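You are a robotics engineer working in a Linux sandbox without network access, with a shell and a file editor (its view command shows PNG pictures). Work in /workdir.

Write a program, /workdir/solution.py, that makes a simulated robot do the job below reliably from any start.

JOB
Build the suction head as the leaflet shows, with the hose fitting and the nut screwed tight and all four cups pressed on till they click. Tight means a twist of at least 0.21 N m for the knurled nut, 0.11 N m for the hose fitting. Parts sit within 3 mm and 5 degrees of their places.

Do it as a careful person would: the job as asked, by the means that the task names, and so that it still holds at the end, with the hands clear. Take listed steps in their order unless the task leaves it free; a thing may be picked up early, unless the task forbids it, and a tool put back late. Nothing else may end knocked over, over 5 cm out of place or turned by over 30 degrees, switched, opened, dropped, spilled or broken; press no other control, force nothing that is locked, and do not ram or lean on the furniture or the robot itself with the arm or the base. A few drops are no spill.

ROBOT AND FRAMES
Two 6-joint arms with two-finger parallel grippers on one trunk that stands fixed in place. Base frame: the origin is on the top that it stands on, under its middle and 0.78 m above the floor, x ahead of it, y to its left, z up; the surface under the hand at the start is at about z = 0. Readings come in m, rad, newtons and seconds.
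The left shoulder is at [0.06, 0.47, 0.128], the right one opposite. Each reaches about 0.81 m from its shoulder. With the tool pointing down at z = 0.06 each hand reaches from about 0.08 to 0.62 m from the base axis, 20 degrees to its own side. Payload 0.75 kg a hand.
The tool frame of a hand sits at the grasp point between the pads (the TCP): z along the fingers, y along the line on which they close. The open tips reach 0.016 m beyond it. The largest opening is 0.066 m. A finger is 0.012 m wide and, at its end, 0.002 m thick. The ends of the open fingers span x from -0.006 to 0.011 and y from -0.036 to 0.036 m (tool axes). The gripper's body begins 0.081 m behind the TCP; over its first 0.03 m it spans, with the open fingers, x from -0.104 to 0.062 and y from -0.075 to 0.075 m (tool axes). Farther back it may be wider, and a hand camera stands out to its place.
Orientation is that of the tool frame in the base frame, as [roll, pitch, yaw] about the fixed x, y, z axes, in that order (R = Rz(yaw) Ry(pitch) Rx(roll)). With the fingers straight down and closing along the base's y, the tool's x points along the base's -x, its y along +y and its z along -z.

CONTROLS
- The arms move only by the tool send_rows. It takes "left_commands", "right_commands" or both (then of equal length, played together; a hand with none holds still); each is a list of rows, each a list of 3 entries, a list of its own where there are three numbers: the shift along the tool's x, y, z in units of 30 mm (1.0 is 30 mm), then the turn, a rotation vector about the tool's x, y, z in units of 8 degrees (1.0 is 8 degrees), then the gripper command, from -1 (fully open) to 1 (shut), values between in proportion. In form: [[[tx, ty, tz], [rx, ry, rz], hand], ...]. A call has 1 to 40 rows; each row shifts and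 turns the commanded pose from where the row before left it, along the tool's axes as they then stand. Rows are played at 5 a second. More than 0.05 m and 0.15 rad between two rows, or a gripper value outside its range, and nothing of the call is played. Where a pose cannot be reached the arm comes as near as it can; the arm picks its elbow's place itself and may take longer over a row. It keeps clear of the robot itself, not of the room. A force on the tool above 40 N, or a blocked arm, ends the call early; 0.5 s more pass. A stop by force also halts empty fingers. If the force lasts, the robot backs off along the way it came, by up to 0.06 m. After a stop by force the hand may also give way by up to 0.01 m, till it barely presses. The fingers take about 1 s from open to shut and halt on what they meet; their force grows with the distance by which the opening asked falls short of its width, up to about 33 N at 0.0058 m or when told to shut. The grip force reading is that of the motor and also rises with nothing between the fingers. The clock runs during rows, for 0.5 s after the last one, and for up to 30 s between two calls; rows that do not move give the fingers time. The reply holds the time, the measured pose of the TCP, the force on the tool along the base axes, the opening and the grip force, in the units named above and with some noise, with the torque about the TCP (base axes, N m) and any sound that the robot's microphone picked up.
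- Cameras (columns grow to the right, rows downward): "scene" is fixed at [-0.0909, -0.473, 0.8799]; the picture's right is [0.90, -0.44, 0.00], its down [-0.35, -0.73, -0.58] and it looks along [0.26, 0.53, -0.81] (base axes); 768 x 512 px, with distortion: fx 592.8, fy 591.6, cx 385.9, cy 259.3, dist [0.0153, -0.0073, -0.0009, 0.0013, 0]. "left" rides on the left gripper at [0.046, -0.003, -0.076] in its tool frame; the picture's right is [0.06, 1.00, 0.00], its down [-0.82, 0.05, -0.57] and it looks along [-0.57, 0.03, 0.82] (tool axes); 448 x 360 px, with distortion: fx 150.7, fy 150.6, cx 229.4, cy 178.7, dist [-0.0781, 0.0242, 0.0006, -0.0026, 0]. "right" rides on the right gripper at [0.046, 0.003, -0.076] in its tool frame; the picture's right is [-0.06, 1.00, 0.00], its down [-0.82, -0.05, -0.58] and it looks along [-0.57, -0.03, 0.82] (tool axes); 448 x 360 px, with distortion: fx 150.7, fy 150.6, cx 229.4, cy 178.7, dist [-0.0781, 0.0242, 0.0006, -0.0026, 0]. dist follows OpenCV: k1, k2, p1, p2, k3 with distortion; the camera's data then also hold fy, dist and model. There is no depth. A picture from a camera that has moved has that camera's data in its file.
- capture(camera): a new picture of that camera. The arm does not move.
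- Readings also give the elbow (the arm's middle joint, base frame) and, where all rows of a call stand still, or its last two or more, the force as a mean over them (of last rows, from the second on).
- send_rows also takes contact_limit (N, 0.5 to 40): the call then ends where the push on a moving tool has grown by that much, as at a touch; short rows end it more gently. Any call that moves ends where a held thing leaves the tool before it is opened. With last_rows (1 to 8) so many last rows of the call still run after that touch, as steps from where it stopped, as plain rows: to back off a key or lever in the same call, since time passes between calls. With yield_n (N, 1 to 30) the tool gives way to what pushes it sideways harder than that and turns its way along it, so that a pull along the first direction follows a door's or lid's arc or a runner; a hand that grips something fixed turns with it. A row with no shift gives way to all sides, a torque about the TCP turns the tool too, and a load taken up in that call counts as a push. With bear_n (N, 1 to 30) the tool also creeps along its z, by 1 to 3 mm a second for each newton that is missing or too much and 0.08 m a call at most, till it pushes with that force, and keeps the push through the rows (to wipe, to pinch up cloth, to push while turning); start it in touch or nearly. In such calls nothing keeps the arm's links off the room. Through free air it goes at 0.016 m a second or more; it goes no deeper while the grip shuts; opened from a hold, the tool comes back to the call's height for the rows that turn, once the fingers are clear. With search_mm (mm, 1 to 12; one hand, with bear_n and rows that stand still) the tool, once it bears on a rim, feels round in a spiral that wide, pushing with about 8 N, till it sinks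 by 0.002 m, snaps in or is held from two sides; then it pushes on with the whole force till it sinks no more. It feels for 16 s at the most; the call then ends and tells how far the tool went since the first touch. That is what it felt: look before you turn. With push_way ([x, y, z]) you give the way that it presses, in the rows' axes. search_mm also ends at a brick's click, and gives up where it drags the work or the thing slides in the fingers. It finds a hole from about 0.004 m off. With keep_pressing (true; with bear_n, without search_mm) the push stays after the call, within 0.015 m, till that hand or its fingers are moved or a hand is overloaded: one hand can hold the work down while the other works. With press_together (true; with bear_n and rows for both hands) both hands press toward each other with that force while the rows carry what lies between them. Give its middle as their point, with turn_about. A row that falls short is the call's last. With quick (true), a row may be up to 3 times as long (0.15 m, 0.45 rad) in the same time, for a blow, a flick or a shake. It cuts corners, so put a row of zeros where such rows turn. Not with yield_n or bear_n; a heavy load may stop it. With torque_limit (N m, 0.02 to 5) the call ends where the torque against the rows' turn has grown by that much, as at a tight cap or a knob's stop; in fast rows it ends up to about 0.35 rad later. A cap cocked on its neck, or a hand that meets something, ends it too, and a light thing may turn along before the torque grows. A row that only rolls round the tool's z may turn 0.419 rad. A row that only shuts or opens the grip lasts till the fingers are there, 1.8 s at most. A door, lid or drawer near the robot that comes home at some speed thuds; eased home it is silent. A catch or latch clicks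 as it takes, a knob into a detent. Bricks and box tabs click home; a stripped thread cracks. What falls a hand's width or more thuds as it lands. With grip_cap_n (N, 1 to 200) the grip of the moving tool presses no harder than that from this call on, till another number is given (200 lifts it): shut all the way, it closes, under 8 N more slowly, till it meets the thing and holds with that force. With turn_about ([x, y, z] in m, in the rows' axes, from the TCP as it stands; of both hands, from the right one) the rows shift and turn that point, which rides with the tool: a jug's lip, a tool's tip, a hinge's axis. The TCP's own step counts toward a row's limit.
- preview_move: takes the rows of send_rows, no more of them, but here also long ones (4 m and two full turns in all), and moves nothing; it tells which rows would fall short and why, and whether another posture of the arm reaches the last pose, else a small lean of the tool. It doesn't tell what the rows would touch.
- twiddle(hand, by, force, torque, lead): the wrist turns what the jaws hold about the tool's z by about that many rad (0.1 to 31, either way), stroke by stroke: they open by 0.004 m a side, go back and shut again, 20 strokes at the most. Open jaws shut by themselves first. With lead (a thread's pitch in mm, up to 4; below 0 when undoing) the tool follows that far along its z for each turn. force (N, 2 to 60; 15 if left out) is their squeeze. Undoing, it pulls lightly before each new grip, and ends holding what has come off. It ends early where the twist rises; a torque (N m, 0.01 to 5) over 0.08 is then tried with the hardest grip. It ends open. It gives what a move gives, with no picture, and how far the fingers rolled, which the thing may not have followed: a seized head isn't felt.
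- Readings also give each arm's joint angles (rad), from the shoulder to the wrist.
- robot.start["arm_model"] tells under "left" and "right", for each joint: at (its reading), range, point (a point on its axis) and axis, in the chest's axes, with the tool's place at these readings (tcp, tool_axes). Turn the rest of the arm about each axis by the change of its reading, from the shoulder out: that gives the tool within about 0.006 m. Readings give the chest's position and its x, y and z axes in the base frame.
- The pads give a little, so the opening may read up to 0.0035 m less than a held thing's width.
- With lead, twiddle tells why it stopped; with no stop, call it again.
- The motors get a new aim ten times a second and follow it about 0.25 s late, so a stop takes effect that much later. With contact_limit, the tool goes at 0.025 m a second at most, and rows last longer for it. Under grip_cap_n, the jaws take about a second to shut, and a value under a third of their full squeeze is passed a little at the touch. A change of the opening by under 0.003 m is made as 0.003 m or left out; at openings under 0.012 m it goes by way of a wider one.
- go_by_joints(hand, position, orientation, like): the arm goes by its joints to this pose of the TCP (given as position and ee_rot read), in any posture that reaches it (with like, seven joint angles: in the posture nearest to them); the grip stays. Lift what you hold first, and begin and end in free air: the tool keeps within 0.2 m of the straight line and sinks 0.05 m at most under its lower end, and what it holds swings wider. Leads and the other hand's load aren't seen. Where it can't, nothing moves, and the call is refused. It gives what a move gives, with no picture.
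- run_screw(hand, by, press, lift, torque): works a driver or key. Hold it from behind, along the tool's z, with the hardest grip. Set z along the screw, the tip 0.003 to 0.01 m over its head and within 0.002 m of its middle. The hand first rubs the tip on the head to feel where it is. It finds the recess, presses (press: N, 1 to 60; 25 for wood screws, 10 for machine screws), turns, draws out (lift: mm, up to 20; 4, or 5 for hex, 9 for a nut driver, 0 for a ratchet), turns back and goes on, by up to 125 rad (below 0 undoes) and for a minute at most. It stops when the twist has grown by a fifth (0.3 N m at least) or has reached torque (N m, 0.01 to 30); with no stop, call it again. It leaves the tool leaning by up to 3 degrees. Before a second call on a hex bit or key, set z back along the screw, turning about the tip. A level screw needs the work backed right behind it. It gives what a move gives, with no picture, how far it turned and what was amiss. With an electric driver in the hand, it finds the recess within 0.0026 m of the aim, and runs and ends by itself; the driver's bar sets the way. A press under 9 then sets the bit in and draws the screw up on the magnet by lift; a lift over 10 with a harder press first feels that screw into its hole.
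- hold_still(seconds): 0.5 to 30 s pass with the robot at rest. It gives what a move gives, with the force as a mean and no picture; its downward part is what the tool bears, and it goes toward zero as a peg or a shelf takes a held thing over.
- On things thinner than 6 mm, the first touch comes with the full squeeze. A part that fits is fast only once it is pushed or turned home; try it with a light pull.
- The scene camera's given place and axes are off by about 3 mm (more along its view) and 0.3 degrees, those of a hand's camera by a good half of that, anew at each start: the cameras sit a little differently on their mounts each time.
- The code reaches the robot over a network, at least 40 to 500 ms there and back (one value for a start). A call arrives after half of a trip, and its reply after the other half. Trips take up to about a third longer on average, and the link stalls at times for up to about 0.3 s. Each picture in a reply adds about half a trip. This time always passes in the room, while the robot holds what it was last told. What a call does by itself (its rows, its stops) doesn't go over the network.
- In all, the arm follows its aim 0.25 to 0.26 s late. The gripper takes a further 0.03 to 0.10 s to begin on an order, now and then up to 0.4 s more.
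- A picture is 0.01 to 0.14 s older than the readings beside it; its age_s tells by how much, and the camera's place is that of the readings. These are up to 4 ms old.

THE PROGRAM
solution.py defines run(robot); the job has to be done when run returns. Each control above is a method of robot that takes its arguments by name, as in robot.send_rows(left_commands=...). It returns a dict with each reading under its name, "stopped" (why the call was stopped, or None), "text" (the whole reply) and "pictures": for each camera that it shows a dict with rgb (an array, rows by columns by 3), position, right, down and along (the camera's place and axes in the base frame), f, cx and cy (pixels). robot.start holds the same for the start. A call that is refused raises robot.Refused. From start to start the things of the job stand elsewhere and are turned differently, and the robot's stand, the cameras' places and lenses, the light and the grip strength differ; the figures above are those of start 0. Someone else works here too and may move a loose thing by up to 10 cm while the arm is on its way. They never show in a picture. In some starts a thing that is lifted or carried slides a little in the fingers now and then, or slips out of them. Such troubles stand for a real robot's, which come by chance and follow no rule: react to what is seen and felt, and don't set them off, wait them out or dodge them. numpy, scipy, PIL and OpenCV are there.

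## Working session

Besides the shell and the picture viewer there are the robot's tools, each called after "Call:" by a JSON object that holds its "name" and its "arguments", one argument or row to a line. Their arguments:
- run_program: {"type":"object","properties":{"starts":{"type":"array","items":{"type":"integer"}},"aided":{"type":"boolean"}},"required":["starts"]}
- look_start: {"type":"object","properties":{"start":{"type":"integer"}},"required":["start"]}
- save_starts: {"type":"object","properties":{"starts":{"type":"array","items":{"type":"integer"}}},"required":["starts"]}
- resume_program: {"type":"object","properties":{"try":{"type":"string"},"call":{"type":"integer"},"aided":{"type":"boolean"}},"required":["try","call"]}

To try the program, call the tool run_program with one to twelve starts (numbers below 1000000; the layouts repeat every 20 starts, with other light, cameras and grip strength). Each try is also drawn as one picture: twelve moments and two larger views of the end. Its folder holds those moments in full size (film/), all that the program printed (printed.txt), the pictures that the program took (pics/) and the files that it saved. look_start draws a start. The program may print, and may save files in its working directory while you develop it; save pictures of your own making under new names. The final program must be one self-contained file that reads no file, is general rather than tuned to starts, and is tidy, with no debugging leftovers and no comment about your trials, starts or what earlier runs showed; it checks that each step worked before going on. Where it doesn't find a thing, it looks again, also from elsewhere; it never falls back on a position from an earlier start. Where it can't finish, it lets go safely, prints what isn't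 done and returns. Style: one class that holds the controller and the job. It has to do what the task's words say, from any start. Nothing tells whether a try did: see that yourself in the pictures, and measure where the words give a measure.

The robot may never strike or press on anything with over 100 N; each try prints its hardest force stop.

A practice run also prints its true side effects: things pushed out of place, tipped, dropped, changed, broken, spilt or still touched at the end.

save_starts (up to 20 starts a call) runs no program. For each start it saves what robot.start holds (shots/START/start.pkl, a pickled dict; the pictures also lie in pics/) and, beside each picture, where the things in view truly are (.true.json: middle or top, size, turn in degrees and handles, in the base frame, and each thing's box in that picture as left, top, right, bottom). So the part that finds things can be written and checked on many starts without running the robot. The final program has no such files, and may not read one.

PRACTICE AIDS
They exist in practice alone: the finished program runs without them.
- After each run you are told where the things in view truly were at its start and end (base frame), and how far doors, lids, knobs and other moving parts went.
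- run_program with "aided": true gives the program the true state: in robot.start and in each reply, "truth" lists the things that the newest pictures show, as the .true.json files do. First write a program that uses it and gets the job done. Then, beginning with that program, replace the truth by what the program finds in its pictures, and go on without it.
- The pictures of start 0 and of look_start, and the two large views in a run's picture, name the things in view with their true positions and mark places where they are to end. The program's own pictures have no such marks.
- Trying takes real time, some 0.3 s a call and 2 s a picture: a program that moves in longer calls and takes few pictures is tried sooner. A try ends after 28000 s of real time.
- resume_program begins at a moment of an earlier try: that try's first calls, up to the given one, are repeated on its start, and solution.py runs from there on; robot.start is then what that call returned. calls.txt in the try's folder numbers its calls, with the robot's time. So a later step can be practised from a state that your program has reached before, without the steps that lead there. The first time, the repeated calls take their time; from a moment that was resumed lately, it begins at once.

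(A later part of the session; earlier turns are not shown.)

View /workdir/runs/046_start244/film.png

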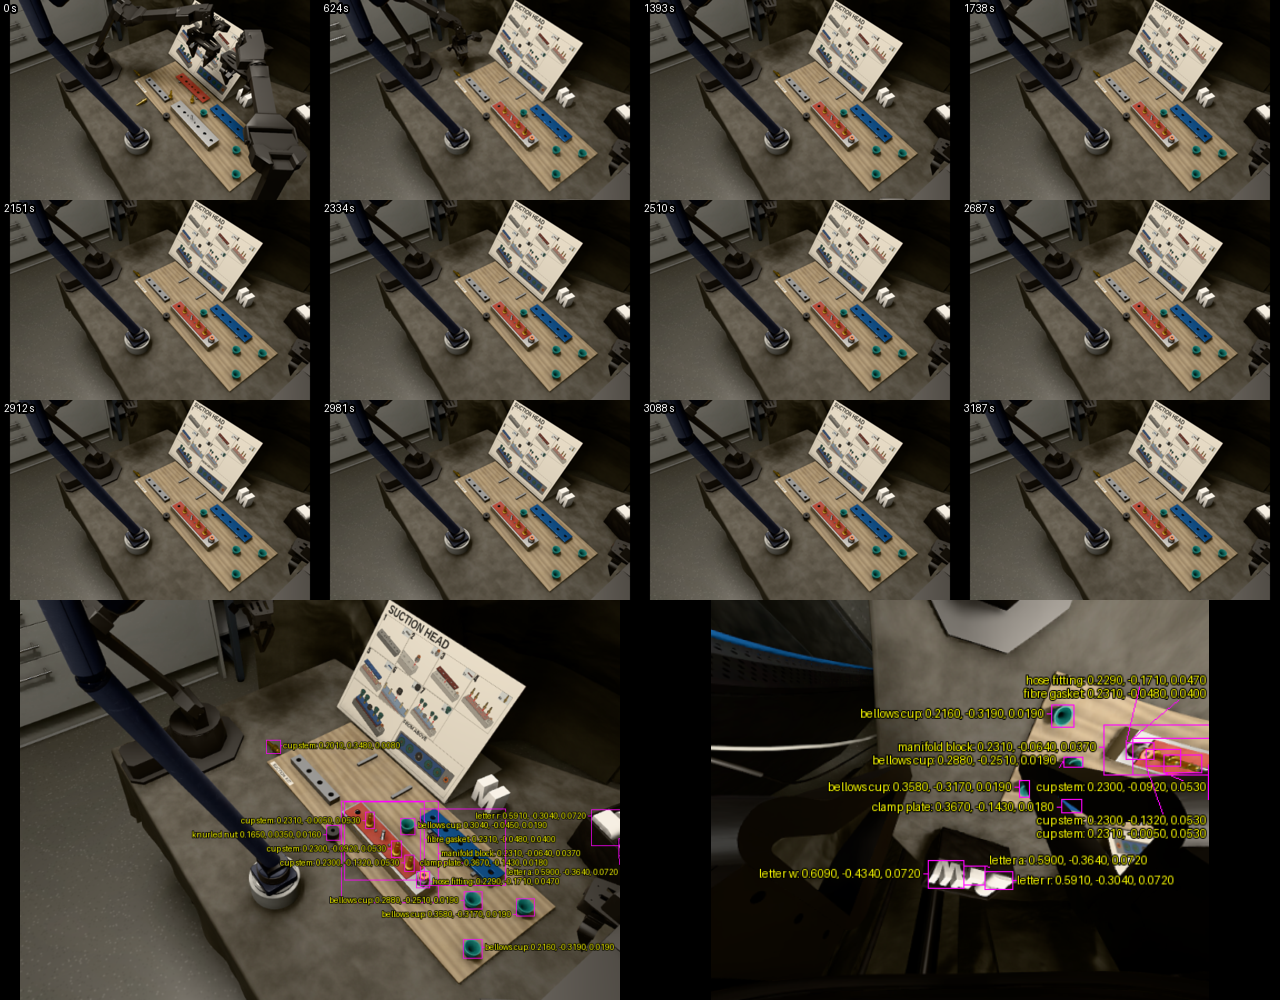

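```bash
cd /workdir && cat src/a_head.py src/b_core.py
```

```text
"""Builds the suction head of the leaflet with a two-armed robot.

One Kalman filter holds the errors of both arms, the camera mounts and the poses of all
things, and is updated by fitting the things' edges to each picture. A sampling planner picks
grasps that keep clear of the rest. Each step is checked by sight or by feel, and tried again
where it failed.
"""
from itertools import product
from operator import itemgetter
from types import SimpleNamespace

import cv2
import numpy as np
from scipy.spatial import ConvexHull
from scipy.spatial.transform import Rotation

MM, DEG = 1e-3, np.pi / 180
EX, EY, EZ = np.eye(3)
DOWN = np.diag([-1.0, 1.0, -1.0])
OPEN = 66 * MM
MERIT = itemgetter(0)


class Record(SimpleNamespace):
    __eq__, __ne__, __hash__ = object.__eq__, object.__ne__, object.__hash__


# ---------------------------------------------------------------- geometry

def rot(vector):
    return cv2.Rodrigues(np.asarray(vector, float))[0]


def rotvec(R):
    return Rotation.from_matrix(R).as_rotvec()


def pose(R=np.eye(3), p=(0, 0, 0)):
    T = np.eye(4)
    T[:3, :3], T[:3, 3] = R, p
    return T


def inv(T):
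    return pose(T[:3, :3].T, -T[:3, :3].T @ T[:3, 3])


def apply(T, points):
    return points @ np.swapaxes(T[..., :3, :3], -1, -2) + (T[..., None, :3, 3] if T.ndim > 2 else T[:3, 3])


def shifted(T, offset):
    T = T.copy()
    T[..., :3, 3] += offset
    return T


def moved(T, step):
    """T turned about its own origin and shifted, by a rotation vector and an offset."""
    return pose(rot(step[:3]) @ T[:3, :3], T[:3, 3] + step[3:])


def step_to(goal, T):
    return np.r_[rotvec(goal[:3, :3] @ T[:3, :3].T), goal[:3, 3] - T[:3, 3]]


def norm(v):
    return np.linalg.norm(v, axis=-1)


def unit(v):
    return v / (norm(v)[..., None] + 1e-12)


def angle(a, b):
    return np.arccos(np.clip(unit(a) @ unit(b), -1, 1))


def swing(a, b):
    """The shortest rotation that takes direction a to direction b."""
    return rot(unit(np.cross(a, b)) * angle(a, b))


def skew(v):
    return np.array([[0, -v[2], v[1]], [v[2], 0, -v[0]], [-v[1], v[0], 0]])


def spread(turn, shift):
    """Standard deviations of a pose from degrees and millimetres, each one number or three."""
    return np.r_[np.ones(3) * turn * DEG, np.ones(3) * shift * MM]


def turns(axis, angles):
    """Rotation matrices about the y (1) or z (2) axis."""
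    R = np.zeros(np.shape(angles) + (3, 3))
    i, j = (axis + 1) % 3, (axis + 2) % 3
    R[..., axis, axis] = 1
    R[..., i, i] = R[..., j, j] = np.cos(angles)
    R[..., j, i], R[..., i, j] = np.sin(angles), -np.sin(angles)
    return R


def pointing(tilts, spins):
    """Tool poses by tilt against the vertical and by turn about it."""
    tilt, spin = np.meshgrid(tilts, spins, indexing='ij')
    poses = np.tile(np.eye(4), tilt.shape + (1, 1))
    poses[..., :3, :3] = turns(2, spin) @ DOWN @ turns(1, -tilt)
    return poses


# ---------------------------------------------------------------- shapes (given in mm)

def convex(points):
    points = np.array(points, float) * MM
    planes = np.unique(ConvexHull(points).equations.round(7), axis=0)
    return Record(points=points, planes=planes)


def slab(xs, ys, zs):
    return convex([(x, y, z) for x in xs for y in ys for z in zs])


def drum(r0, z0, r1, z1, x=0, sides=20):
    a = (np.arange(sides) + 0.5) * 2 * np.pi / sides
    return convex(np.vstack([np.c_[x + r * np.cos(a), r * np.sin(a), z + 0 * a] for r, z in ((r0, z0), (r1, z1))]))


def line(a, b, count):
    """Edge samples: rows of a point and a tangent."""
    a, b = np.array(a) * MM, np.array(b) * MM
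    return np.c_[np.linspace(a, b, 2 * count + 1)[1::2], np.tile(unit(b - a), (count, 1))]


def ring(x, y, z, r, count=14):
    a = np.arange(count) * 2 * np.pi / count
    return np.c_[np.c_[x + r * np.cos(a), y + r * np.sin(a), z + 0 * a] * MM, -np.sin(a), np.cos(a), 0 * a]


def rim(xs, ys, zs, pitch):
    """The top edges of a slab; the last column is the height of the side below them."""
    corners = [(xs[0], ys[0]), (xs[1], ys[0]), (xs[1], ys[1]), (xs[0], ys[1])]
    rows = np.vstack([line((*a, zs[1]), (*b, zs[1]), int(norm(np.subtract(a, b)) / pitch))
                      for a, b in zip(corners, corners[1:] + corners[:1])])
    return np.c_[rows, np.full(len(rows), (zs[1] - zs[0]) * MM)]


def shape(pieces, edges=(), **more):
    points = np.vstack([piece.points for piece in pieces])
    edges = np.vstack([np.pad(e, ((0, 0), (0, 7 - e.shape[1]))) for e in edges] + [np.zeros((0, 7))])
    underside = (edges[:, :3] - edges[:, 6:] * EZ)[edges[:, 6] > 0]
    skin = np.vstack([points[::1 + len(points) // 100], underside, underside[::4] * [1, 0, 1]])
    return Record(pieces=pieces, edges=edges, skin=skin, low=points.min(0), high=points.max(0),
                  middle=(points.min(0) + points.max(0)) / 2, **more)


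def turned(profile, pieces=(), edges=(), coloured=slice(None), **more):
    """A round part from (radius, height, radius, height) sections; rests are the tilts at which it can lie."""
    drums = [drum(*section) for section in profile]
    rings = [ring(0, 0, z, r, int(2.5 * r)) for r, z in np.unique(np.reshape(profile, (-1, 2)), axis=0)]
    return shape(drums + list(pieces), rings + list(edges), profile=np.array(profile, float),
                 coloured=shape(drums[coloured] or drums), tinted=len(drums[coloured]) > 0, **more)


def ridges(prism):
    """The edges of an upright prism."""
    low, high = np.split(prism.points / MM, 2)
    return [line(a, b, 5) for starts, ends in ((low, np.roll(low, 1, 0)), (high, np.roll(high, 1, 0)), (low, high))
            for a, b in zip(starts, ends)]


BORES, PORT = (-84, -44, 44, 84), 122
BOARD = (-130, 130), (-330, 330), (0, 6)
RACK = (-84, -56), (125, 291), (6, 23)
BLOCK = (-108, 138), (-28, 28), (-32, 0)
GASKET = (-102, 102), (-23, 23), (0, 3)
PLATE = (-102, 102), (-22, 22), (0, 8)
RAILS = [slab((43, 107), (y - 3, y + 3), (0, 14)) for y in (-188, -62, 62, 188)]
HEXAGON = drum(12.7, 7, 12.7, 21.7, sides=6)
SHAPES = dict(
    board=shape([slab(*BOARD[:2], (-12, 6)), slab(*RACK)] + RAILS,
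                [rim(*BOARD, 8), rim(*RACK, 5)] + [ring(-70, 208 + y, 23, 6.1) for y in (-67.5, -22.5, 22.5, 67.5)]),
    block=shape([slab(*BLOCK), drum(4, 0, 4, 29, sides=8), drum(2.5, 0, 2.5, 7, -22, 8), drum(2.5, 0, 2.5, 7, 22, 8)],
                [rim(*BLOCK, 4)] + [ring(x, 0, 0, 6.3) for x in BORES + (PORT,)]),
    gasket=shape([slab(*GASKET)], [rim(*GASKET, 4)] + [ring(x, 0, 3, 6.2) for x in BORES] + [ring(0, 0, 3, 4.6)]),
    plate=shape([slab(*PLATE)], [rim(*PLATE, 4)] + [ring(x, 0, 8, 5.4) for x in BORES] + [ring(0, 0, 8, 4.7)]),
    stem=turned([(5.8, 0, 5.8, 16), (9.3, 16, 9.3, 21), (4.9, 21, 4.9, 46), (3.7, 46, 3.7, 56)], rests=(0, 92)),
    cup=turned([(8.7, 0, 8.7, 11), (8.7, 11, 13.2, 15), (13.2, 15, 10.2, 18.5), (10.2, 18.5, 15, 26)],
               rests=(0, 73, 180)),
    nut=turned([(9.1, 0, 9.1, 5.5), (14.7, 5.5, 14.7, 20)], [], [ring(0, 0, z, 4, 12) for z in (0, 20)], slice(0),
               rests=(0, 24, 44, 90, 180)),
    fitting=turned([(5.6, 0, 5.6, 7), (8, 22, 8, 30), (9, 30, 9, 33)], [HEXAGON], ridges(HEXAGON), slice(2, 3),
                   rests=(0, 55, 90, 180)),
    # What stands behind the board (the leaflet on its stand, and stock), in the board's frame.
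    backdrop=shape([convex([(x, y, z) for x, z in ((132, 0), (335, 0), (335, 270), (264, 270)) for y in (-25, 425)]),
                    slab((185, 265), (-115, -15), (0, 70)), slab((250, 450), (-520, -200), (0, 115))]),
    trunk=shape([drum(58, 0, 58, 60, sides=12), drum(24, 60, 24, 420, sides=12)]),
    foot=shape([drum(107, 0, 107, 160, sides=12), drum(107, 160, 70, 225, sides=12)]))

# One finger with the jaws shut, and the gripper's body, in the tool frame.
FINGER = [[(9.8, 0, 16.3), (0, 0, 15.6), (9.8, 2, 16.3), (0, 2, 15.6), (19.5, 26, -36.5), (21, 5.3, -38),
           (-25.4, 6.9, -53.4), (-20, 26, -50)],
          [(x, y, z) for x in (-19, 24) for y, z in ((6, -39), (31, -38), (36, -50), (36, -76), (8, -76))]]
FINGER_EDGES = [((9.75, 0.06, 16.41), (0.03, -0.25, 15.38), 4), ((-1.2, 0.1, 11.9), (-22.9, 6.1, -46.5), 20),
                ((10.2, 1.4, 13.8), (14.6, 13, -10.1), 14)]
BODY = (-104, 62), (-75, 75), (-135, -81)
WRIST = shape([slab(*BODY), slab((-35, 35), (-35, 35), (-230, -135))])


def jaws(gap):
    """The two fingers at an opening."""
    def side(points, sign):
        return (np.array(points) + [0, gap / MM / 2, 0]) * [1, sign, 1]
    return shape([convex(side(piece, s)) for piece in FINGER for s in (-1, 1)],
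                 [line(side(a, s), side(b, s), n) for a, b, n in FINGER_EDGES for s in (-1, 1)])


def hand_points(gap):
    """Points on the fingers and on the gripper's body, for checks of clearance."""
    wedge, root = np.array(FINGER[0], float), np.array(FINGER[1], float)
    ribs = [np.linspace(wedge[a], wedge[b], 7) for a, b in ((0, 5), (1, 6), (2, 4), (3, 7))]
    finger = np.vstack(ribs + [(ribs[0] + ribs[1]) / 2, (ribs[2] + ribs[3]) / 2, root]) + [0, gap / MM / 2, 0]
    body = [(x, y, z) for x in np.linspace(*BODY[0], 7) for y in np.linspace(*BODY[1], 7) for z in BODY[2]
            if z == BODY[2][1] or x in BODY[0] or y in BODY[1]]
    return (np.vstack([finger, finger * [1, -1, 1], body]) + [0, 0, 2]) * MM


def distance(form, points, reach=30 * MM):
    """Distance of points from a shape; beyond reach it is only a lower bound."""
    x, y, z = (abs(points[..., k] - form.middle[k]) - (form.high - form.low)[k] / 2 for k in range(3))
    result = np.maximum(np.maximum(x, y), z)
    near = result < reach
    if near.any():
        close = np.vstack([points[near].T, np.ones(near.sum())])
        result[near] = np.min([(piece.planes @ close).max(0) for piece in form.pieces], 0)
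    return result


def hides(form, eye, points, margin):
    """Which points the shape, grown by a margin, hides from the eye."""
    hidden = np.zeros(len(points), bool)
    rays = points - eye
    near = norm(np.cross(unit(rays), form.middle - eye)) < norm(form.high - form.low) / 2 + 2 * MM
    for piece in form.pieces if near.any() else ():
        slope = rays[near] @ piece.planes[:, :3].T + 1e-12
        t = (margin - piece.planes[:, 3] - piece.planes[:, :3] @ eye) / slope
        enter, leave = np.where(slope < 0, t, 0).max(1), np.where(slope > 0, t, 9).min(1)
        hidden[near] |= (enter < leave) & (enter < 1 - (2.5 * abs(margin) + MM) / norm(rays[near]))
    return hidden


def outline(form, eye):
    """The edges of a round part that an eye sees: points, normals across the view, and on which side its colour is."""
    side = unit(np.cross(EZ, eye))
    flanks = [line(s * r0 * side + z0 * EZ, s * r1 * side + z1 * EZ, int(np.ceil((z1 - z0) / 2.5)))
              for r0, z0, r1, z1 in form.profile for s in (-1, 1)]
    edges = np.vstack([form.edges[:, :6]] + flanks)
    edges = edges[~hides(form, eye, edges[:, :3], -0.15 * MM)]
    points, normals = edges[:, :3], np.cross(edges[:, 3:], unit(edges[:, :3] - eye))
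    beside = np.vstack([points + s * 0.7 * MM * unit(normals) for s in (-1, 1)])
    inner, outer = np.split(hides(form.coloured, eye, 3 * beside - 2 * eye, 0) * form.tinted, 2)
    return points, normals, inner.astype(float) - outer


# ---------------------------------------------------------------- pictures

def project(lens, points):
    depth = np.maximum(points[..., 2], 2 * MM)
    x, y = np.clip(points[..., 0] / depth, -4, 4), np.clip(points[..., 1] / depth, -4, 4)
    k1, k2, p1, p2, k3 = lens.dist
    r2 = x * x + y * y
    gain = 1 + r2 * (k1 + r2 * (k2 + r2 * k3))
    return np.stack([lens.fx * (x * gain + 2 * p1 * x * y + p2 * (r2 + 2 * x * x)) + lens.cx,
                     lens.fy * (y * gain + p1 * (r2 + 2 * y * y) + 2 * p2 * x * y) + lens.cy], -1)


def sample(image, pixels, how=cv2.INTER_LINEAR):
    """The image at a two-dimensional array of pixel positions; zero outside."""
    return cv2.remap(image, pixels.astype(np.float32), None, how)


def within(mask, pixels):
    return sample(mask.view(np.uint8), pixels[None], cv2.INTER_NEAREST)[0] > 0 if len(pixels) else np.zeros(0, bool)


def silhouette(view, hulls, grow=0):
    """The mask of convex bodies, each given by its corners in the camera's frame."""
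    mask = np.zeros(view.image.shape[:2], np.uint8)
    for points in hulls:
        if points[:, 2].min() > 5 * MM:
            corners = np.round(project(view.lens, points) * 8).astype(np.int32)
            cv2.fillConvexPoly(mask, cv2.convexHull(corners), 1, shift=3)
    return cv2.dilate(mask, np.ones((2 * grow + 1,) * 2)) > 0


def blur(image, sigma):
    return cv2.GaussianBlur(image, (0, 0), sigma)


def ramp(value, zero, one):
    return np.clip((value - zero) / (one - zero), 0, 1)


def edge_maps(image):
    """How clearly each pixel is an edge across each of eight directions."""
    smooth = blur(np.sqrt(image + 0.01), 0.8).reshape(*image.shape[:2], -1)
    gx, gy = (cv2.Sobel(smooth, -1, a, 1 - a).reshape(smooth.shape) / 8 for a in (1, 0))
    xx, xy, yy = (np.einsum('ijk,ijk->ij', a, b) for a, b in ((gx, gx), (gx, gy), (gy, gy)))
    power = xx + yy + 1e-9
    maps = []
    for a in np.arange(8) * np.pi / 8:
        c, s = np.float32(np.cos(a)), np.float32(np.sin(a))
        share = np.square((xx * c * c + 2 * xy * c * s + yy * s * s) / power)
        maps.append(share * share * power / (power + np.float32(0.025 ** 2)))
    return maps


def edge_field(image, colour):
    """For each pixel: the doubled direction of its edge, whatever the contrast, and the fall of a colour."""
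    smooth = np.log(blur(image, 0.7) + 0.05)
    gx, gy = (cv2.Sobel(smooth, -1, a, 1 - a) / 8 for a in (1, 0))
    xx, xy, yy = ((a * b).sum(2) for a, b in ((gx, gx), (gx, gy), (gy, gy)))
    level = cv2.dilate(xx + yy, np.ones((3, 3))) + np.float32(0.05 ** 2)
    return np.dstack([(xx - yy) / level, 2 * xy / level] + [cv2.Sobel(colour, -1, a, 1 - a) / -3 for a in (1, 0)])


def nearest_edges(image, pixels, normals, reach):
    """Offset and strength of the best edge along each normal, within reach pixels."""
    steps = np.arange(-reach - 1, reach + 1.01, 0.5)
    along = pixels[:, None] + steps[None, :, None] * normals[:, None]
    sideways = (normals[:, ::-1] * [1, -1])[:, None]
    profile = sum(sample(image, along + k * sideways, cv2.INTER_CUBIC) for k in (-0.8, 0, 0.8)) / 3
    change = profile[:, :-2] - profile[:, 2:]
    slope = norm(change)
    middle = slope[:, 1:-1]
    merit = ((middle >= slope[:, :-2]) & (middle > slope[:, 2:])) * middle / (middle + 0.04)
    merit = merit * np.exp(-0.5 * (steps[2:-2] / reach) ** 2)
    best, rows = merit.argmax(1) + 1, np.arange(len(pixels))
    before, peak, after = (slope[rows, best + k] for k in (-1, 0, 1))
    found = merit.max(1) > 0
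    offset = steps[best + 1] + 0.25 * (before - after) / np.minimum(before - 2 * peak + after, -1e-9)
    return np.where(found, offset, 0), peak * found


# ---------------------------------------------------------------- arm kinematics
< truncated lines 345-464 >
... self.bad_poses = [], NOWHERE, []
        self.board_top = BOARD[2][1] * MM
        self.slabs = [self.add(kind, None, NOWHERE, np.zeros(6)) for kind in ('board', 'block', 'gasket', 'plate')]
        self.board, self.block, self.gasket, self.plate = self.slabs
        self.backdrop = self.add('backdrop', self.board, np.eye(4))
        self.parts = [self.add(kind, None, NOWHERE) for kind in ['fitting', 'nut'] + 4 * ['stem', 'cup']]
        self.fitting, self.nut = self.parts[:2]
        self.stems, self.cups = self.parts[2::2], self.parts[3::2]
        self.surveyed = self.block_ready = False
        self.read(robot.start)

    # ------------------------------------------------------------ the model of the room

    def new_states(self, sigma):
        start = len(self.x)
        self.x, self.P = np.r_[self.x, 0 * sigma], np.pad(self.P, (0, len(sigma)))
        self.P[start:, start:] = np.diag(sigma ** 2)
        return slice(start, len(self.x))

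    def make_arm(self, name):
        start = self.robot.start
        model, real = start['arm_model'][name], [0, 1, 3, 4, 5, 6]
        points, axes, at = (np.array(model[key])[real] for key in ('point', 'axis', 'at'))
        upper, fore, hand = points[2] - points[1], points[4] - points[2], model['tcp'] - points[4]
        signs = np.sign([axes[0, 2], 1, 1, axes[3] @ fore, 1, axes[5] @ hand])
        arm = Record(kind='arm', name=name, parent=None, signs=signs, shoulder=points[1] + start['chest position'],
                     lengths=norm(np.array([upper, fore, hand])), q=at * signs,
                     bend=np.arctan2(upper @ np.cross(axes[1], EZ), upper[2]) - at[1],
                     limits=np.sort(np.array(model['range'])[real] * signs[:, None]),
                     errors=self.new_states(ARM_ERRORS), slot=self.new_states(ARM_DRIFT),
                     synced=False, parked=False, pace=1.0, offset=np.zeros(6), gap=OPEN, asked=OPEN, held=None)
        arm.base = arm.command = self.tool_reading(start, name)
        arm.camera = self.make_camera(name, arm, inv(arm.base), spread(0.25, 1.8))
        arm.fingers = Record(kind='fingers', parent=arm, base=np.eye(4), slot=None, shape=jaws(OPEN))
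        return arm

    def make_camera(self, name, parent, to_parent, sigma):
        picture = self.robot.start['pictures'][name]
        R = Rotation.from_matrix(np.array([picture[key] for key in ('right', 'down', 'along')]).T).as_matrix()
        lens = Record(fx=picture['f'], fy=picture['fy'], cx=picture['cx'], cy=picture['cy'],
                      dist=np.array(picture['dist'], float))
        return Record(kind='camera', name=name, parent=parent, base=to_parent @ pose(R, picture['position']),
                      slot=self.new_states(sigma), lens=lens, wood=WOOD, checks=0)

    def add(self, kind, parent, base, sigma=None):
        """A new thing, at a pose in its parent's frame; without sigma it is fixed there."""
        thing = Record(kind=kind, shape=SHAPES[kind], parent=parent, base=base, lost=base[2, 3] < 0,
                       slot=None if sigma is None else self.new_states(sigma), how=KINDS.get(kind),
                       aim=None, seat=None, fast=False, turned=0.0, attempts=0, misses=[], guess=(0.3, None))
        self.things.append(thing)
        return thing

    def put(self, thing, parent, base, sigma):
        """Forgets where a thing was, and gives it a pose in its parent's frame."""
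        thing.parent, thing.base, thing.lost = parent, base, False
        self.x[thing.slot] = self.P[thing.slot] = self.P[:, thing.slot] = 0
        self.loosen(thing, sigma)

    def lose(self, thing, missed=False):
        """Forgets where a thing is. A small part may still be close by, unless a close look or a grip has missed it."""
        if missed or thing in self.slabs:
            thing.misses.append(self.where(thing))
        thing.parent, thing.base, thing.lost, thing.seat = None, NOWHERE, True, None

    def loosen(self, thing, sigma):
        self.P[thing.slot, thing.slot] += np.diag(sigma ** 2)

    def hand_over(self, thing, parent, sigma=spread(0.5, 0.7)):
        """From now on the thing moves with another parent; what is known of its pose is kept."""
        (T, G), (above, G_above) = self.frame(thing), self.frame(parent)
        thing.parent, thing.base = parent, inv(above) @ T
        if thing.slot is not None:
            F = np.eye(len(self.x))
            F[thing.slot] = np.linalg.solve(self.twists(above[:3, :3], T[:3, 3]), G - G_above)
            self.P, self.x[thing.slot] = F @ self.P @ F.T, 0
            self.loosen(thing, sigma)

    @staticmethod
    def twists(R, origin):
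        return np.block([[R, np.zeros((3, 3))], [skew(origin) @ R, R]])

    def true_tool(self, arm, q, reading):
        dq = joint_errors(arm, q) @ self.x[arm.errors]
        return moved(forward(arm, q + dq)[0] @ inv(forward(arm, q)[0]) @ reading, self.x[arm.slot])

    def where(self, node):
        if node is None:
            return np.eye(4)
        if node.kind == 'arm':
            return self.true_tool(node, node.q, node.base)
        return self.where(node.parent) @ (node.base if node.slot is None else moved(node.base, self.x[node.slot]))

    def frame(self, node):
        """A node's pose in the base frame, and the twist by which each state moves it."""
        if node is None:
            return np.eye(4), np.zeros((6, len(self.x)))
        above, G = self.frame(node.parent)
        if node.kind == 'arm':
            T, (_, axes, points) = self.where(node), forward(node, node.q)
            G[:, node.errors] = np.c_[axes, np.cross(points, axes)].T @ joint_errors(node, node.q)
        else:
            T = above @ (node.base if node.slot is None else moved(node.base, self.x[node.slot]))
        if node.slot is not None:
            G[:, node.slot] = self.twists(above[:3, :3], T[:3, 3])
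        return T, G

    def between(self, a, b):
        """The pose of b in the frame of a."""
        return inv(self.where(a)) @ self.where(b)

    @staticmethod
    def tool_reading(reply, name):
        return pose(Rotation.from_euler('xyz', reply[name + '_ee_rot']).as_matrix(), reply[name + '_position'])

    def read(self, reply):
        """Takes over the readings. What the model of an arm leaves unexplained fades as the arm moves."""
        for arm in self.arms:
            reading = self.tool_reading(reply, arm.name)
            step = step_to(reading, arm.base)
            keep = np.exp(-norm(step[:3]) / 1.0 - norm(step[3:]) / 0.25)
            self.x[arm.slot] *= keep
            self.P[arm.slot] *= keep
            self.P[:, arm.slot] *= keep
            self.loosen(arm, ARM_DRIFT * np.sqrt(1 - keep ** 2))
            arm.base, arm.q = reading, np.delete(reply[arm.name + '_joint angles'], 2) * arm.signs
            exact = inverse(arm, reading)
            if abs(exact - arm.q).max() < 0.02:
                arm.q = exact
            if reply[arm.name + '_finger_gap'] != arm.gap:
                arm.gap = reply[arm.name + '_finger_gap']
                arm.fingers.shape = jaws(arm.gap)
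        self.sounds.append(reply.get('heard', ''))
        return reply

    # ------------------------------------------------------------ fitting the model to pictures

    def snap(self, camera):
        reply = self.robot.capture(camera=camera.name)
        self.sounds.append(reply.get('heard', ''))
        return self.make_view(camera, reply['pictures'][camera.name]['rgb'])

    def make_view(self, camera, rgb):
        """A picture, with masks of what is free of the arms, and clear of the fingers too."""
        view = Record(camera=camera, lens=camera.lens, image=rgb.astype(np.float32) / 255, maps={}, wood=None,
                      free=np.zeros(rgb.shape[:2], bool))
        view.free[5:-5 if camera.parent is None else -30, 5:-5] = True
        back = inv(self.where(camera))
        for arm in self.arms:
            if arm is not camera.parent:
                _, _, joints = forward(arm, arm.q)
                cube = slab(*[(-36, 36)] * 3).points
                hulls = [np.vstack([cube + a, cube + b]) for a, b in zip(joints[1:3], joints[2:4])]
                hulls += [apply(self.where(arm), piece.points) for piece in arm.fingers.shape.pieces + WRIST.pieces]
                view.free &= ~silhouette(view, [apply(back, points) for points in hulls], 2)
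        view.clear = view.free
        if camera.parent is not None:
            to_camera = self.between(camera, camera.parent)
            fingers = [apply(to_camera, piece.points) for piece in camera.parent.fingers.shape.pieces]
            view.clear = view.free & ~silhouette(view, fingers, 2)
        return view

    def visible(self, view, thing, points):
        """Which of a thing's points (in the base frame) the camera sees."""
        C = self.where(view.camera)
        local = apply(inv(C), points)
        seen = within(view.clear, project(view.lens, local)) & (local[:, 2] > 15 * MM)
        for other in self.things:
            if seen.any() and other is not thing:
                back = inv(self.where(other))
                seen[seen] = ~hides(other.shape, apply(back, C[:3, 3]), apply(back, points[seen]), 0.4 * MM)
        return seen

    def edges_of(self, view, thing):
        """The edges that a thing should show: points and tangents in its own frame."""
        T, edges = self.where(thing), thing.shape.edges
        to_camera = inv(self.where(view.camera)) @ T
        eye = inv(to_camera)[:3, 3]
        top = project(view.lens, apply(to_camera, edges[:, :3]))
        below = project(view.lens, apply(to_camera, edges[:, :3] - edges[:, 6:] * EZ))
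        ahead = project(view.lens, apply(to_camera, edges[:, :3] + 0.1 * MM * edges[:, 3:6]))
        side = abs(((below - top) * unit(ahead - top)[:, ::-1] * [1, -1]).sum(1))
        facing = (np.cross(edges[:, 3:6], EZ) * (eye - edges[:, :3])).sum(1) > 0
        edges = edges[~(facing & (side > 0.6) & (side < 3.5)), :6]
        if thing.kind != 'fingers':
            edges = edges[~hides(thing.shape, eye, edges[:, :3], -0.2 * MM)]
        return edges[self.visible(view, thing, apply(T, edges[:, :3]))]

    def linearise(self, view, thing, edges):
        """Pixels and normals of edges, their motion by a twist of the thing, and that twist by the states."""
        (C, G_camera), (T, G) = self.frame(view.camera), self.frame(thing)
        points, tangents = apply(T, edges[:, :3]), edges[:, 3:6] @ T[:3, :3].T
        pixels = project(view.lens, apply(inv(C), points))
        by_shift = np.stack([(project(view.lens, apply(inv(C), points + 1e-5 * e)) - pixels) / 1e-5
                             for e in np.eye(3)], -1)
        normals = unit(np.einsum('nij,nj->ni', by_shift, tangents))[:, ::-1] * [1, -1]
        flow = np.concatenate([np.cross((points - T[:3, 3])[:, None], by_shift), by_shift], -1)
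        return pixels, normals, flow, np.linalg.solve(self.twists(np.eye(3), T[:3, 3]), G - G_camera)

    @staticmethod
    def close_in(view, models, S):
        """Searches at random for the twists that put the edges near edges of the picture."""
        if 'edges' not in view.maps:
            view.maps['edges'] = edge_maps(view.image)
        flow = np.vstack([np.pad(m[2], ((0, 0), (0, 0), (6 * k, len(S) - 6 * k - 6))) for k, m in enumerate(models)])
        pixels, normals = (np.vstack([m[k] for m in models]) for k in (0, 1))
        some = slice(None, None, 1 + len(pixels) // 250)
        values, vectors = np.linalg.eigh(S)
        root = vectors * np.sqrt(np.maximum(values, 0))
        flow, pixels, normals = flow[some] @ root, pixels[some], normals[some]
        modes = np.linalg.svd(np.einsum('ni,nij->nj', normals, flow), full_matrices=False)[2][:8]
        flow = (flow @ modes.T).astype(np.float32)
        band = np.round(np.arctan2(normals[:, 1], normals[:, 0]) * 8 / np.pi).astype(int) % 8
        height, width = view.free.shape
        chance = np.random.default_rng(0)
        mean, cover = np.zeros(len(modes)), np.eye(len(modes))
        for sigma, count in ((4, 2000), (4, 600), (2.5, 600), (2.5, 400), (1.3, 400), (1.3, 400), (1.3, 300)):
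            if sigma not in view.maps:
                view.maps[sigma] = np.vstack([blur(m * view.clear, sigma) for m in view.maps['edges']])
            tries = chance.multivariate_normal(mean, cover, count).astype(np.float32)
            at = np.clip(pixels + np.moveaxis(flow @ tries.T, 2, 0), 0, [width - 1, height - 1])
            at[..., 1] += band * height
            merit = sample(view.maps[sigma], at, cv2.INTER_NEAREST).mean(1) - 0.002 * (tries ** 2).sum(1)
            best = tries[np.argsort(-merit)[:30]]
            mean, cover = best[:8].mean(0), 1.2 * np.cov(best.T) + 0.02 ** 2 * np.eye(len(modes))
        return root @ modes.T @ mean

    def fit(self, view, things, commit=True):
        """Fits things to a picture. Gives, for each, the number of edge points in view and the share that match."""
        start = self.x.copy()
        scores = [(0, 0.0)] * len(things)
        for reach in (None, 3.5, 2.5, 2, 1.5, 1.5):
            if reach in (None, 3.5, 2):
                edges = [self.edges_of(view, thing) for thing in things]
                shown = [k for k in range(len(things)) if len(edges[k]) >= 8]
                if not shown:
                    self.x = start
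                    return scores
            models = [self.linearise(view, things[k], edges[k]) for k in shown]
            Z = np.vstack([m[3] for m in models])
            S = Z @ self.P @ Z.T + np.diag(np.tile(spread(0.06, 0.12), len(shown)) ** 2)
            J = np.vstack([np.pad(np.einsum('ni,nij->nj', m[1], m[2]), ((0, 0), (6 * k, len(S) - 6 * k - 6)))
                           for k, m in enumerate(models)])
            if reach is None:
                if np.percentile(np.einsum('ni,ij,nj->n', J, S, J), 70) > 1.5 ** 2:
                    self.x = start + self.P @ Z.T @ np.linalg.solve(S, self.close_in(view, models, S))
                continue
            offset, strength = np.hstack([nearest_edges(view.image, m[0], m[1], reach) for m in models])
            y = Z @ (self.x - start)
            target = offset + J @ y
            for _ in range(4):
                weight = ramp(strength, 0.012, 0.05) / (1 + ((target - J @ y) * 4 / reach) ** 2) ** 2 / 0.4 ** 2
                A = J.T @ (weight[:, None] * J)
                pull = np.linalg.solve(np.eye(len(S)) + A @ S, J.T @ (weight * target))
                y = S @ pull
            self.x = start + self.P @ Z.T @ pull
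        matched = np.split(ramp(strength, 0.012, 0.05) * (abs(target - J @ y) < 0.6),
                           np.cumsum([len(m[0]) for m in models])[:-1])
        for k, match in zip(shown, matched):
            scores[k] = (len(match), float(match.mean()))
        if commit:
            gain = self.P @ Z.T
            self.P = self.P - gain @ np.linalg.solve(np.eye(len(S)) + A @ S, A) @ gain.T
            self.P = (self.P + self.P.T) / 2
        return scores
```

```bash
cd /workdir && cat src/c_find.py src/c_parts.py
```

```text
    # ------------------------------------------------------------ finding the large things

    def take_white(self, view):
        """Takes the colour of the board's wood, beside which all other colours are judged."""
        if self.board.lost:
            view.camera.wood = np.median(tint(view.image)[view.clear], 0) + WOOD_ON_TABLE
        else:
            xs, ys = np.meshgrid(np.linspace(-0.12, 0.12, 12), np.linspace(-0.32, 0.32, 30))
            points = apply(self.where(self.board), np.c_[xs.ravel(), ys.ravel(), np.full(xs.size, self.board_top)])
            points = points[self.visible(view, self.board, points)]
            if len(points) > 25:
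                pixels = project(view.lens, apply(inv(self.where(view.camera)), points))
                view.camera.wood = np.median(tint(sample(view.image, pixels[None]), 0.1)[0], 0)
        view.wood = view.camera.wood

    def rectangles(self, view, size, height, colour, yaws):
        """The best places (x, y, yaw) of a level rectangle, by its edges and by what it holds."""
        cell, count, middle = 4 * MM, 300, np.array([0.3, 0.0])
        axis = (np.arange(count) - count / 2) * cell
        points = np.stack([*np.meshgrid(axis + middle[0], axis + middle[1]), np.full((count, count), height)], -1)
        local = apply(inv(self.where(view.camera)), points)
        pixels = np.where(local[..., 2:] > 0, project(view.lens, local), -9)
        top = sample(blur(np.sqrt(view.image), 0.8), pixels)
        known = sample(view.clear.astype(np.float32), pixels)
        inner = (sample(colour, pixels) - 0.35) * known
        known = cv2.erode(known, np.ones((3, 3)))
        long, wide = np.round(np.array(size) / cell / 2).astype(int)
        found = []
        for yaw in yaws:
            M = cv2.getRotationMatrix2D((count / 2, count / 2), yaw / DEG, 1)
            colours, holds, valid = (cv2.warpAffine(a, M, (count, count)) for a in (top, inner, known))
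            gx, gy = (cv2.transform(cv2.Sobel(colours, -1, a, 1 - a) ** 2, np.ones((1, 3))) for a in (1, 0))
            ends = cv2.blur(cv2.dilate(valid * gx / (gx + 3 * gy + 0.04), np.ones((1, 2))), (2, 2 * wide))
            sides = cv2.blur(cv2.dilate(valid * gy / (gy + 3 * gx + 0.04), np.ones((2, 1))), (2 * long, 2))
            score = (np.roll(ends, long, 1) + np.roll(ends, -long, 1)) / 6 + cv2.blur(holds, (2 * long, 2 * wide))
            score += (np.roll(sides, wide, 0) + np.roll(sides, -wide, 0)) / 3
            _, best, _, at = cv2.minMaxLoc(score)
            found.append((best, *(middle + (cv2.invertAffineTransform(M) @ [*at, 1] - count / 2) * cell), yaw))
        places = []
        for _, x, y, yaw in sorted(found, reverse=True):
            if all(norm(np.array([x - a, y - b])) > 0.02 or abs(np.sin(yaw - c)) > 0.12 for a, b, c in places):
                places.append((x, y, yaw))
        return places[:3]

    def hole_contrast(self, view, thing):
        """How much more the picture changes at the thing's holes than beside them."""
        holes = np.array([(x, 0, 0) for x in BORES + (PORT,)]) * MM
        spots = np.vstack([ring(0, 0, 0, r, 8)[:, :3] for r in (2, 4.5)])
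        T, to_camera = self.where(thing), self.between(view.camera, thing)
        grey = [sample(view.image, project(view.lens, apply(to_camera, holes[:, None] + spots + y * MM * EY))).mean(2)
                for y in (-14, 0, 14)]
        plain = (grey[0] + grey[2]).mean(1, keepdims=True) / 2
        contrast = np.minimum(abs(grey[1] - plain).mean(1) / (plain[:, 0] + 0.02), 0.3) / 0.3
        return (contrast * self.visible(view, thing, apply(T, holes))).mean()

    def colour_share(self, view, slab, colour):
        """The share of a slab's top in view that has its colour; one where little of it is in view."""
        edges = slab.shape.edges
        points = apply(self.where(slab), edges[edges[:, 6] > 0, :3] * [0.95, 0.65, 1])
        pixels = project(view.lens, apply(inv(self.where(view.camera)), points[self.visible(view, slab, points)]))
        return sample(colour, pixels[None]).mean() if len(pixels) > 25 else 1

    def find_slab(self, view, thing, heights, sigma):
        """Searches a picture for the board, block, gasket or plate. A doubtful find is only kept as a guess.

        Each height that its top may have comes with the angles at which it may lean sideways there.
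        """
        form = dict(board=BOARD, block=BLOCK, gasket=GASKET, plate=PLATE)[thing.kind]
        size, centre = np.ptp(form, axis=1) * MM, np.array([np.mean(form[0]), 0, form[2][1]]) * MM
        self.take_white(view)
        masked = self.covered(view, inv(self.where(view.camera)), [self.backdrop])
        if thing is self.block:
            masked |= silhouette(view, [apply(self.between(view.camera, self.board), slab(*RACK).points)], 1)
        colour = likeness(view.image, view.wood, thing.kind) * ~masked
        yaws = np.arange(-8, 9) * DEG if thing is self.board else np.arange(0, 180, 3) * DEG
        before, finds = (self.x, self.P, None, NOWHERE, True), []
        parent = None if thing is self.board else self.board
        for height, leans in heights.items():
            for x, y, yaw in self.rectangles(view, size[:2], height * MM, colour, yaws):
                for half_turn, lean in product((0, np.pi) if thing is self.block else (0,), leans):
                    R = rot(EZ * (yaw + half_turn)) @ rot(EX * lean * DEG)
                    T = pose(R, [x, y, height * MM]) @ pose(p=-centre)
                    self.x, self.P = before[0].copy(), before[1].copy()
                    self.put(thing, parent, inv(self.where(parent)) @ T, sigma)
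                    self.loosen(thing, spread(12 * bool(lean), 0) * np.r_[abs(R[:, 0]), EX])
                    merit = self.slab_merit(view, thing, colour)
                    finds.append((merit, self.between(parent, thing), (self.x, self.P, parent, thing.base, False)))
        merit, T, state = max(finds, key=MERIT)
        self.note('seek', thing.kind, view.camera.name, merit, (self.where(parent) @ T)[:3, 3] * 1000)
        sure = merit > dict(board=0.3, block=0.9).get(thing.kind, 0.6)
        self.x, self.P, thing.parent, thing.base, thing.lost = state if sure else before
        if merit > thing.guess[0]:
            thing.guess = merit, T

    def slab_merit(self, view, thing, colour):
        """Fits a large thing to a picture and tells how well its edges, its holes and its colour agree with it."""
        (count, share), = self.fit(view, [thing])
        merit, T = share * np.sqrt(count / len(thing.shape.edges)), self.where(thing)
        if thing is self.block:
            merit += 0.3 * self.hole_contrast(view, thing)
            merit -= 0.3 * (self.block_ready and T[:3, 0] @ thing.misses[-1][:3, 0] < 0)
        if thing is not self.board:
            merit *= ramp(self.colour_share(view, thing, colour), 0.1, 0.4)
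        return merit * 0.8 ** min(sum(norm(T[:3, 3] - miss[:3, 3]) < 0.012 for miss in thing.misses), 2)

    def covered(self, view, back, things, grow=0):
        """The mask of things in a picture; back takes the base frame to the camera's."""
        hulls = [apply(back @ self.where(thing), piece.points) for thing in things for piece in thing.shape.pieces]
        return silhouette(view, hulls, grow)

    # ------------------------------------------------------------ finding the small parts

    def patches(self, views, kind, point, ignore=()):
        """The surroundings of a point in those views that show it, the nearest first."""
        result = []
        for view in views:
            C = self.where(self.board) @ view.eye
            local = apply(inv(C), point)
            pixel = project(view.lens, local)
            half = int(12 + 70 * MM * view.lens.fx / max(local[2], 0.05))
            low = np.maximum(np.round(pixel).astype(int) - half, 0)
            crop = np.s_[low[1]:low[1] + 2 * half, low[0]:low[0] + 2 * half]
            if local[2] > 0.04 and within(view.clear, pixel + [[0, 0], [-6, 0], [6, 0], [0, -6]]).any():
                image, clear = view.image[crop], view.clear[crop]
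                lens = Record(**{**vars(view.lens), 'cx': view.lens.cx - low[0], 'cy': view.lens.cy - low[1]})
                others = [(t.shape, inv(self.where(t))) for t in self.things if t not in ignore]
                others = [(form, back) for form, back in others
                          if hides(form, apply(back, C[:3, 3]), apply(back, point + AROUND), 4 * MM).any()]
                result.append(Record(back=inv(C), eye=C[:3, 3], lens=lens, clear=clear, others=others, image=image,
                                     scale=view.lens.fx / norm(local), fields={},
                                     field=edge_field(image, likeness(image, view.wood, kind)) * clear[..., None]))
        return sorted(result, key=lambda patch: -patch.scale)[:5]

    @staticmethod
    def evidence(patch, form, T, poses, sigma):
        """How many pixels of edge a patch shows where a part would have them, for poses near T; and of how many."""
        points, normals, side = outline(form, apply(inv(T), patch.eye))
        world = apply(T, points)
        pixels = project(patch.lens, apply(patch.back, world))
        seen = within(patch.clear, pixels)
        for other, back in patch.others:
            seen &= ~hides(other, apply(back, patch.eye), apply(back, world), -0.5 * MM)
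        if not seen.any():
            return np.zeros(len(poses)), 0
        points, normals, side, pixels = points[seen], normals[seen], side[seen], pixels[seen]
        tangents = np.cross(unit(apply(inv(T), patch.eye) - points), normals)
        along = (project(patch.lens, apply(patch.back @ T, points + 0.1 * MM * tangents)) - pixels) * 25
        nx, ny = (unit(along)[:, ::-1] * [-1, 1]).T
        weights = norm(along)[:, None] * np.c_[nx * nx - ny * ny, 2 * nx * ny, side * nx, side * ny]
        if sigma not in patch.fields:
            patch.fields[sigma] = blur(patch.field, sigma) if sigma else patch.field
        found = sample(patch.fields[sigma], project(patch.lens, apply(patch.back @ poses, points)))
        return np.einsum('npc,pc->n', found, weights), norm(along) @ (1 + abs(side))

    def match(self, patches, form, T, sigma, rounds, ignore=None):
        """Searches round a pose for the one that fits best; sigma is given in the part's own axes.

        Unless ignore is None the part has to rest on something. Gives the evidence, its share and the pose.
        """
        chance = np.random.default_rng(0)
        middle = form.middle
        root = sigma if sigma.ndim > 1 else np.diag(sigma)
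        mean, cover, best = np.zeros(6), np.eye(6), T
        for width in rounds + (None,):
            tries = chance.multivariate_normal(mean, cover, 160) if width is not None else mean[None]
            steps = tries @ root.T
            poses = np.tile(np.eye(4), (len(tries), 1, 1))
            poses[:, :3, :3] = Rotation.from_rotvec(steps[:, :3]).as_matrix() @ T[:3, :3]
            poses[:, :3, 3] = apply(T, middle) + steps[:, 3:] - poses[:, :3, :3] @ middle
            found = [self.evidence(patch, form, best, poses, width and round(width * MM * patch.scale, 1))
                     for patch in patches]
            total = sum(f[1] for f in found) + 1e-9
            merit = sum(f[0] for f in found) - 0.003 * total * (tries ** 2).sum(1)
            if ignore is not None:
                merit -= 0.015 * total * np.maximum(abs(self.clearance(poses, form.skin, ignore)) / MM - 1, 0)
            if width is None:
                return merit[0] - 0.15 * total, merit[0] / total, poses[0]
            elite = tries[np.argsort(-merit)[:16]]
            mean, cover = elite[:8].mean(0), 0.15 * cover + np.cov(elite.T) + 0.01 ** 2 * np.eye(6)
            step = root @ mean
            best = moved(T @ pose(p=middle), step) @ pose(p=-middle)

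    def fit_part(self, views, kind, point, ignore, guess=None, reach=5.0):
        """The pose of a part whose colour is seen at a point, out of all ways in which it can stand or lie."""
        form = SHAPES[kind]
        patches = self.patches(views, kind, point, ignore)
        middle = form.coloured.middle
        starts = [] if guess is None else [guess]
        for tilt in form.rests:
            for yaw in range(0, 360, 30) if tilt % 180 else (0, 30) if kind == 'fitting' else (0,):
                T = pose(rot(EZ * yaw * DEG) @ rot(EY * tilt * DEG))
                starts.append(self.dropped(form, shifted(T, point - apply(T, middle)), ignore))
        tries = []
        for T in starts:
            upright = abs(T[2, 2]) > 0.9999
            sigma = spread([0, 0, 10] if upright else 10, [reach, reach, 3])
            tries.append((self.match(patches[:3], form, T, sigma, (3, 2), ignore), upright))
        results = [self.polish(patches, form, T, upright, ignore)
                   for (_, _, T), upright in sorted(tries, key=lambda t: -t[0][0] * (1 + t[1]))[:4]]
        if kind == 'nut':
            T = max(results, key=MERIT)[2] @ pose(rot(EY * np.pi), 2 * form.middle)
            results.append(self.polish(patches, form, T, abs(T[2, 2]) > 0.9999, ignore))
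        return max(results, key=MERIT)

    def polish(self, patches, form, T, upright, ignore):
        """Fits a part closely. One that stands upright stays so, and is preferred a little.

        A pose on top of another loose part counts for nothing: it only borrows that part's edges.
        """
        sigma = spread([0, 0, 10], [2, 2, 0]) if upright else spread(7, 3)
        start = self.dropped(form, T, ignore) if upright else T
        merit, share, T = self.match(patches, form, start, sigma, (2, 1.5, 1, 0, 0, 0), ignore)
        rests = self.clearance(T[None], form.skin, [*ignore, *self.loose_parts()])[0] < 5 * MM
        return rests * merit * (1.12 if upright else 1), rests * share, T

    def dropped(self, form, T, ignore):
        """A pose raised or lowered till the part rests on what is under it."""
        poses = np.array([shifted(T, EZ * (z - apply(T, form.skin)[:, 2].min())) for z in np.arange(0, 0.08, MM)])
        points = form.skin * [0.3, 0.3, 1] if abs(T[2, 2]) > 0.9999 else form.skin
        return poses[np.argmax(self.clearance(poses, points, ignore) > -0.3 * MM)]

    def spots(self, views, sought):
        """Places where the views agree on the colour of some parts of one kind, apart from the other things."""
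        kind = sought[0].kind
        known = [thing for thing in self.things if thing not in sought and not thing.lost
                 and (thing not in self.slabs or kind == 'nut' and thing is not self.board)]
        axes = np.arange(0.0, 0.62, 4 * MM), np.arange(-0.56, 0.56, 4 * MM)
        heights = (0.012, 0.022, 0.034, 0.05)
        grid = np.stack(np.meshgrid(*axes, heights), -1).reshape(len(axes[1]), -1, 3)
        found, count = 0, 1.0
        for view in views:
            back = inv(self.where(self.board) @ view.eye)
            local = apply(back, grid)
            pixels = np.where(local[..., 2:] > 0.03, project(view.lens, local), -9)
            masked = self.covered(view, back, known, 2)
            if kind == 'fitting':
                masked |= self.covered(view, back, [self.gasket], 4)
            valid = (view.clear & ~masked).astype(np.float32)
            colour = likeness(view.image, view.wood, kind) * valid
            found += sample(blur(cv2.dilate(colour, np.ones((3, 3))), 1), pixels)
            count += sample(valid, pixels)
        volume = blur((found / count).reshape(len(axes[1]), len(axes[0]), -1), 0.8 if kind == 'fitting' else 1.5)
        volume -= 2 * blur(volume, 8) * (kind == 'nut')
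        near = distance(self.board.shape, apply(inv(self.where(self.board)), grid[:, ::len(heights)]), 1) < 0.14
        best = volume.max(2) * near
        rows, columns = np.nonzero((best == cv2.dilate(best, np.ones((9, 9)))) & (best > 0.04))
        order = np.argsort(-best[rows, columns])
        cells, result = np.stack(np.meshgrid(*axes), -1), []
        for r, c in zip(rows[order][:12], columns[order][:12]):
            level = volume[r, c].argmax()
            labels = cv2.connectedComponents((volume[..., level] > 0.4 * best[r, c]).view(np.uint8))[1]
            blob = (labels == labels[r, c]) & (norm(cells - cells[r, c]) < 1.1 * SHAPES[kind].high[2])
            result.append((np.r_[np.average(cells[blob], 0, best[blob]), heights[level]], best[r, c]))
        return result
```

```bash
cd /workdir && cat seq.py lg.py tr.py res.py; cat full.py | head -60; cat build.sh
```

```text
import sys,glob,os,cv2,numpy as np
d='runs/'+sys.argv[1]
P=sorted(glob.glob(d+'/pics/*.png'),key=lambda p:int(os.path.basename(p).split('_')[0]))
P=[p for p in P if '/000_' not in p]
caps=[(int(l.split()[0]),l.split()[1]) for l in open(d+'/calls.txt') if 'capture' in l]
sel=eval(sys.argv[2]); ims=[]
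for k in sel:
    im=cv2.resize(cv2.imread(P[k]),(320,257)); cv2.putText(im,f'{k} c{caps[k][0]} {caps[k][1]}s',(4,16),0,.5,(0,255,0),1); ims.append(im)
ims+=[ims[0]*0]*(-len(ims)%5)
cv2.imwrite('v/a.png',np.vstack([np.hstack(ims[i:i+5]) for i in range(0,len(ims),5)])); print(len(P),len(caps),[ (k,caps[k][0]) for k,p in enumerate(P) if 'scene' in p])
import sys,re
run,a,b=sys.argv[1],int(sys.argv[2]),int(sys.argv[3]); pat=sys.argv[4] if len(sys.argv)>4 else ''
n=0
for l in open(f'/workdir/runs/{run}/log.txt'):
    m=re.match(r'\[(\d+) ',l)
    if m: k=int(m.group(1))
    if a<=k<=b and (re.search(pat,l) if pat else 'seen' not in l):
        n+=1
        if n<=90: print(l.rstrip()[:150])
import sys,glob,re
for d in sorted(glob.glob(f'/workdir/runs/{sys.argv[1]}_start*')):
    out=[];step=''
    for l in open(d+'/log.txt'):
        m=re.match(r'\[(\d+) \d+s\] +(.*)',l)
        if not m: continue
        n,t=m.groups()
        if t.startswith('STEP') and 'recover' not in t: step=t[5:].split(' cpu')[0]
        if re.match('TROUBLE|RETRY|CRASH|REFUSED',t) or 'crack' in t or 'thud' in t:
            t=t.replace('TROUBLE ','').replace('send_rows ','')[:60]
            if out and out[-1][1]==(step,t): out[-1][2]+=1
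            else: out.append([n,(step,t),1])
    print(d.split('/')[-1],'; '.join(f'{n} [{a.split()[-1]}] {b}'+(f' x{c}' if c>1 else '') for n,(a,b),c in out[:14]))
import sys,shutil,traceback,os; sys.path.insert(0,'/workdir')
os.environ['OPENBLAS_NUM_THREADS']='1'; os.environ['OMP_NUM_THREADS']='1'
shutil.copy('/workdir/job.py','job_used.py')
import job,wrap,cv2
cv2.setNumThreads(1)
RUN,N=open('/workdir/res.txt').read().split(); N=int(N)
class Res(wrap.dev_class(job)):
    def steps_left(s):
        left=super().steps_left(); return left if s.robot.n<N+260 and left[0][0]!='put on the nut' else []
def run(robot):
    R=wrap.Proxy(robot,N); J=wrap.restore(f'/workdir/runs/{RUN}/st/step{N:03d}.pkl',job,Res,R)
    try: J.attempt(J.recover); J.run()
    except BaseException: R.log('CRASH',traceback.format_exc()); print('CRASH')
    finally: wrap.finish(R)
import sys,shutil,importlib.util,traceback,os; sys.path.insert(0,'/workdir')
os.environ['OPENBLAS_NUM_THREADS']='1'; os.environ['OMP_NUM_THREADS']='1'
shutil.copy('/workdir/job.py','job_used.py')
import job,wrap,cv2
cv2.setNumThreads(1)
def run(robot):
    R=wrap.Proxy(robot); J=wrap.dev_class(job)(R)
    try: J.run()
    except Exception: R.log('CRASH',traceback.format_exc()); print('CRASH')
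    finally: wrap.finish(R)
#!/bin/bash
cd /workdir; cat src/*.py > job.py
```

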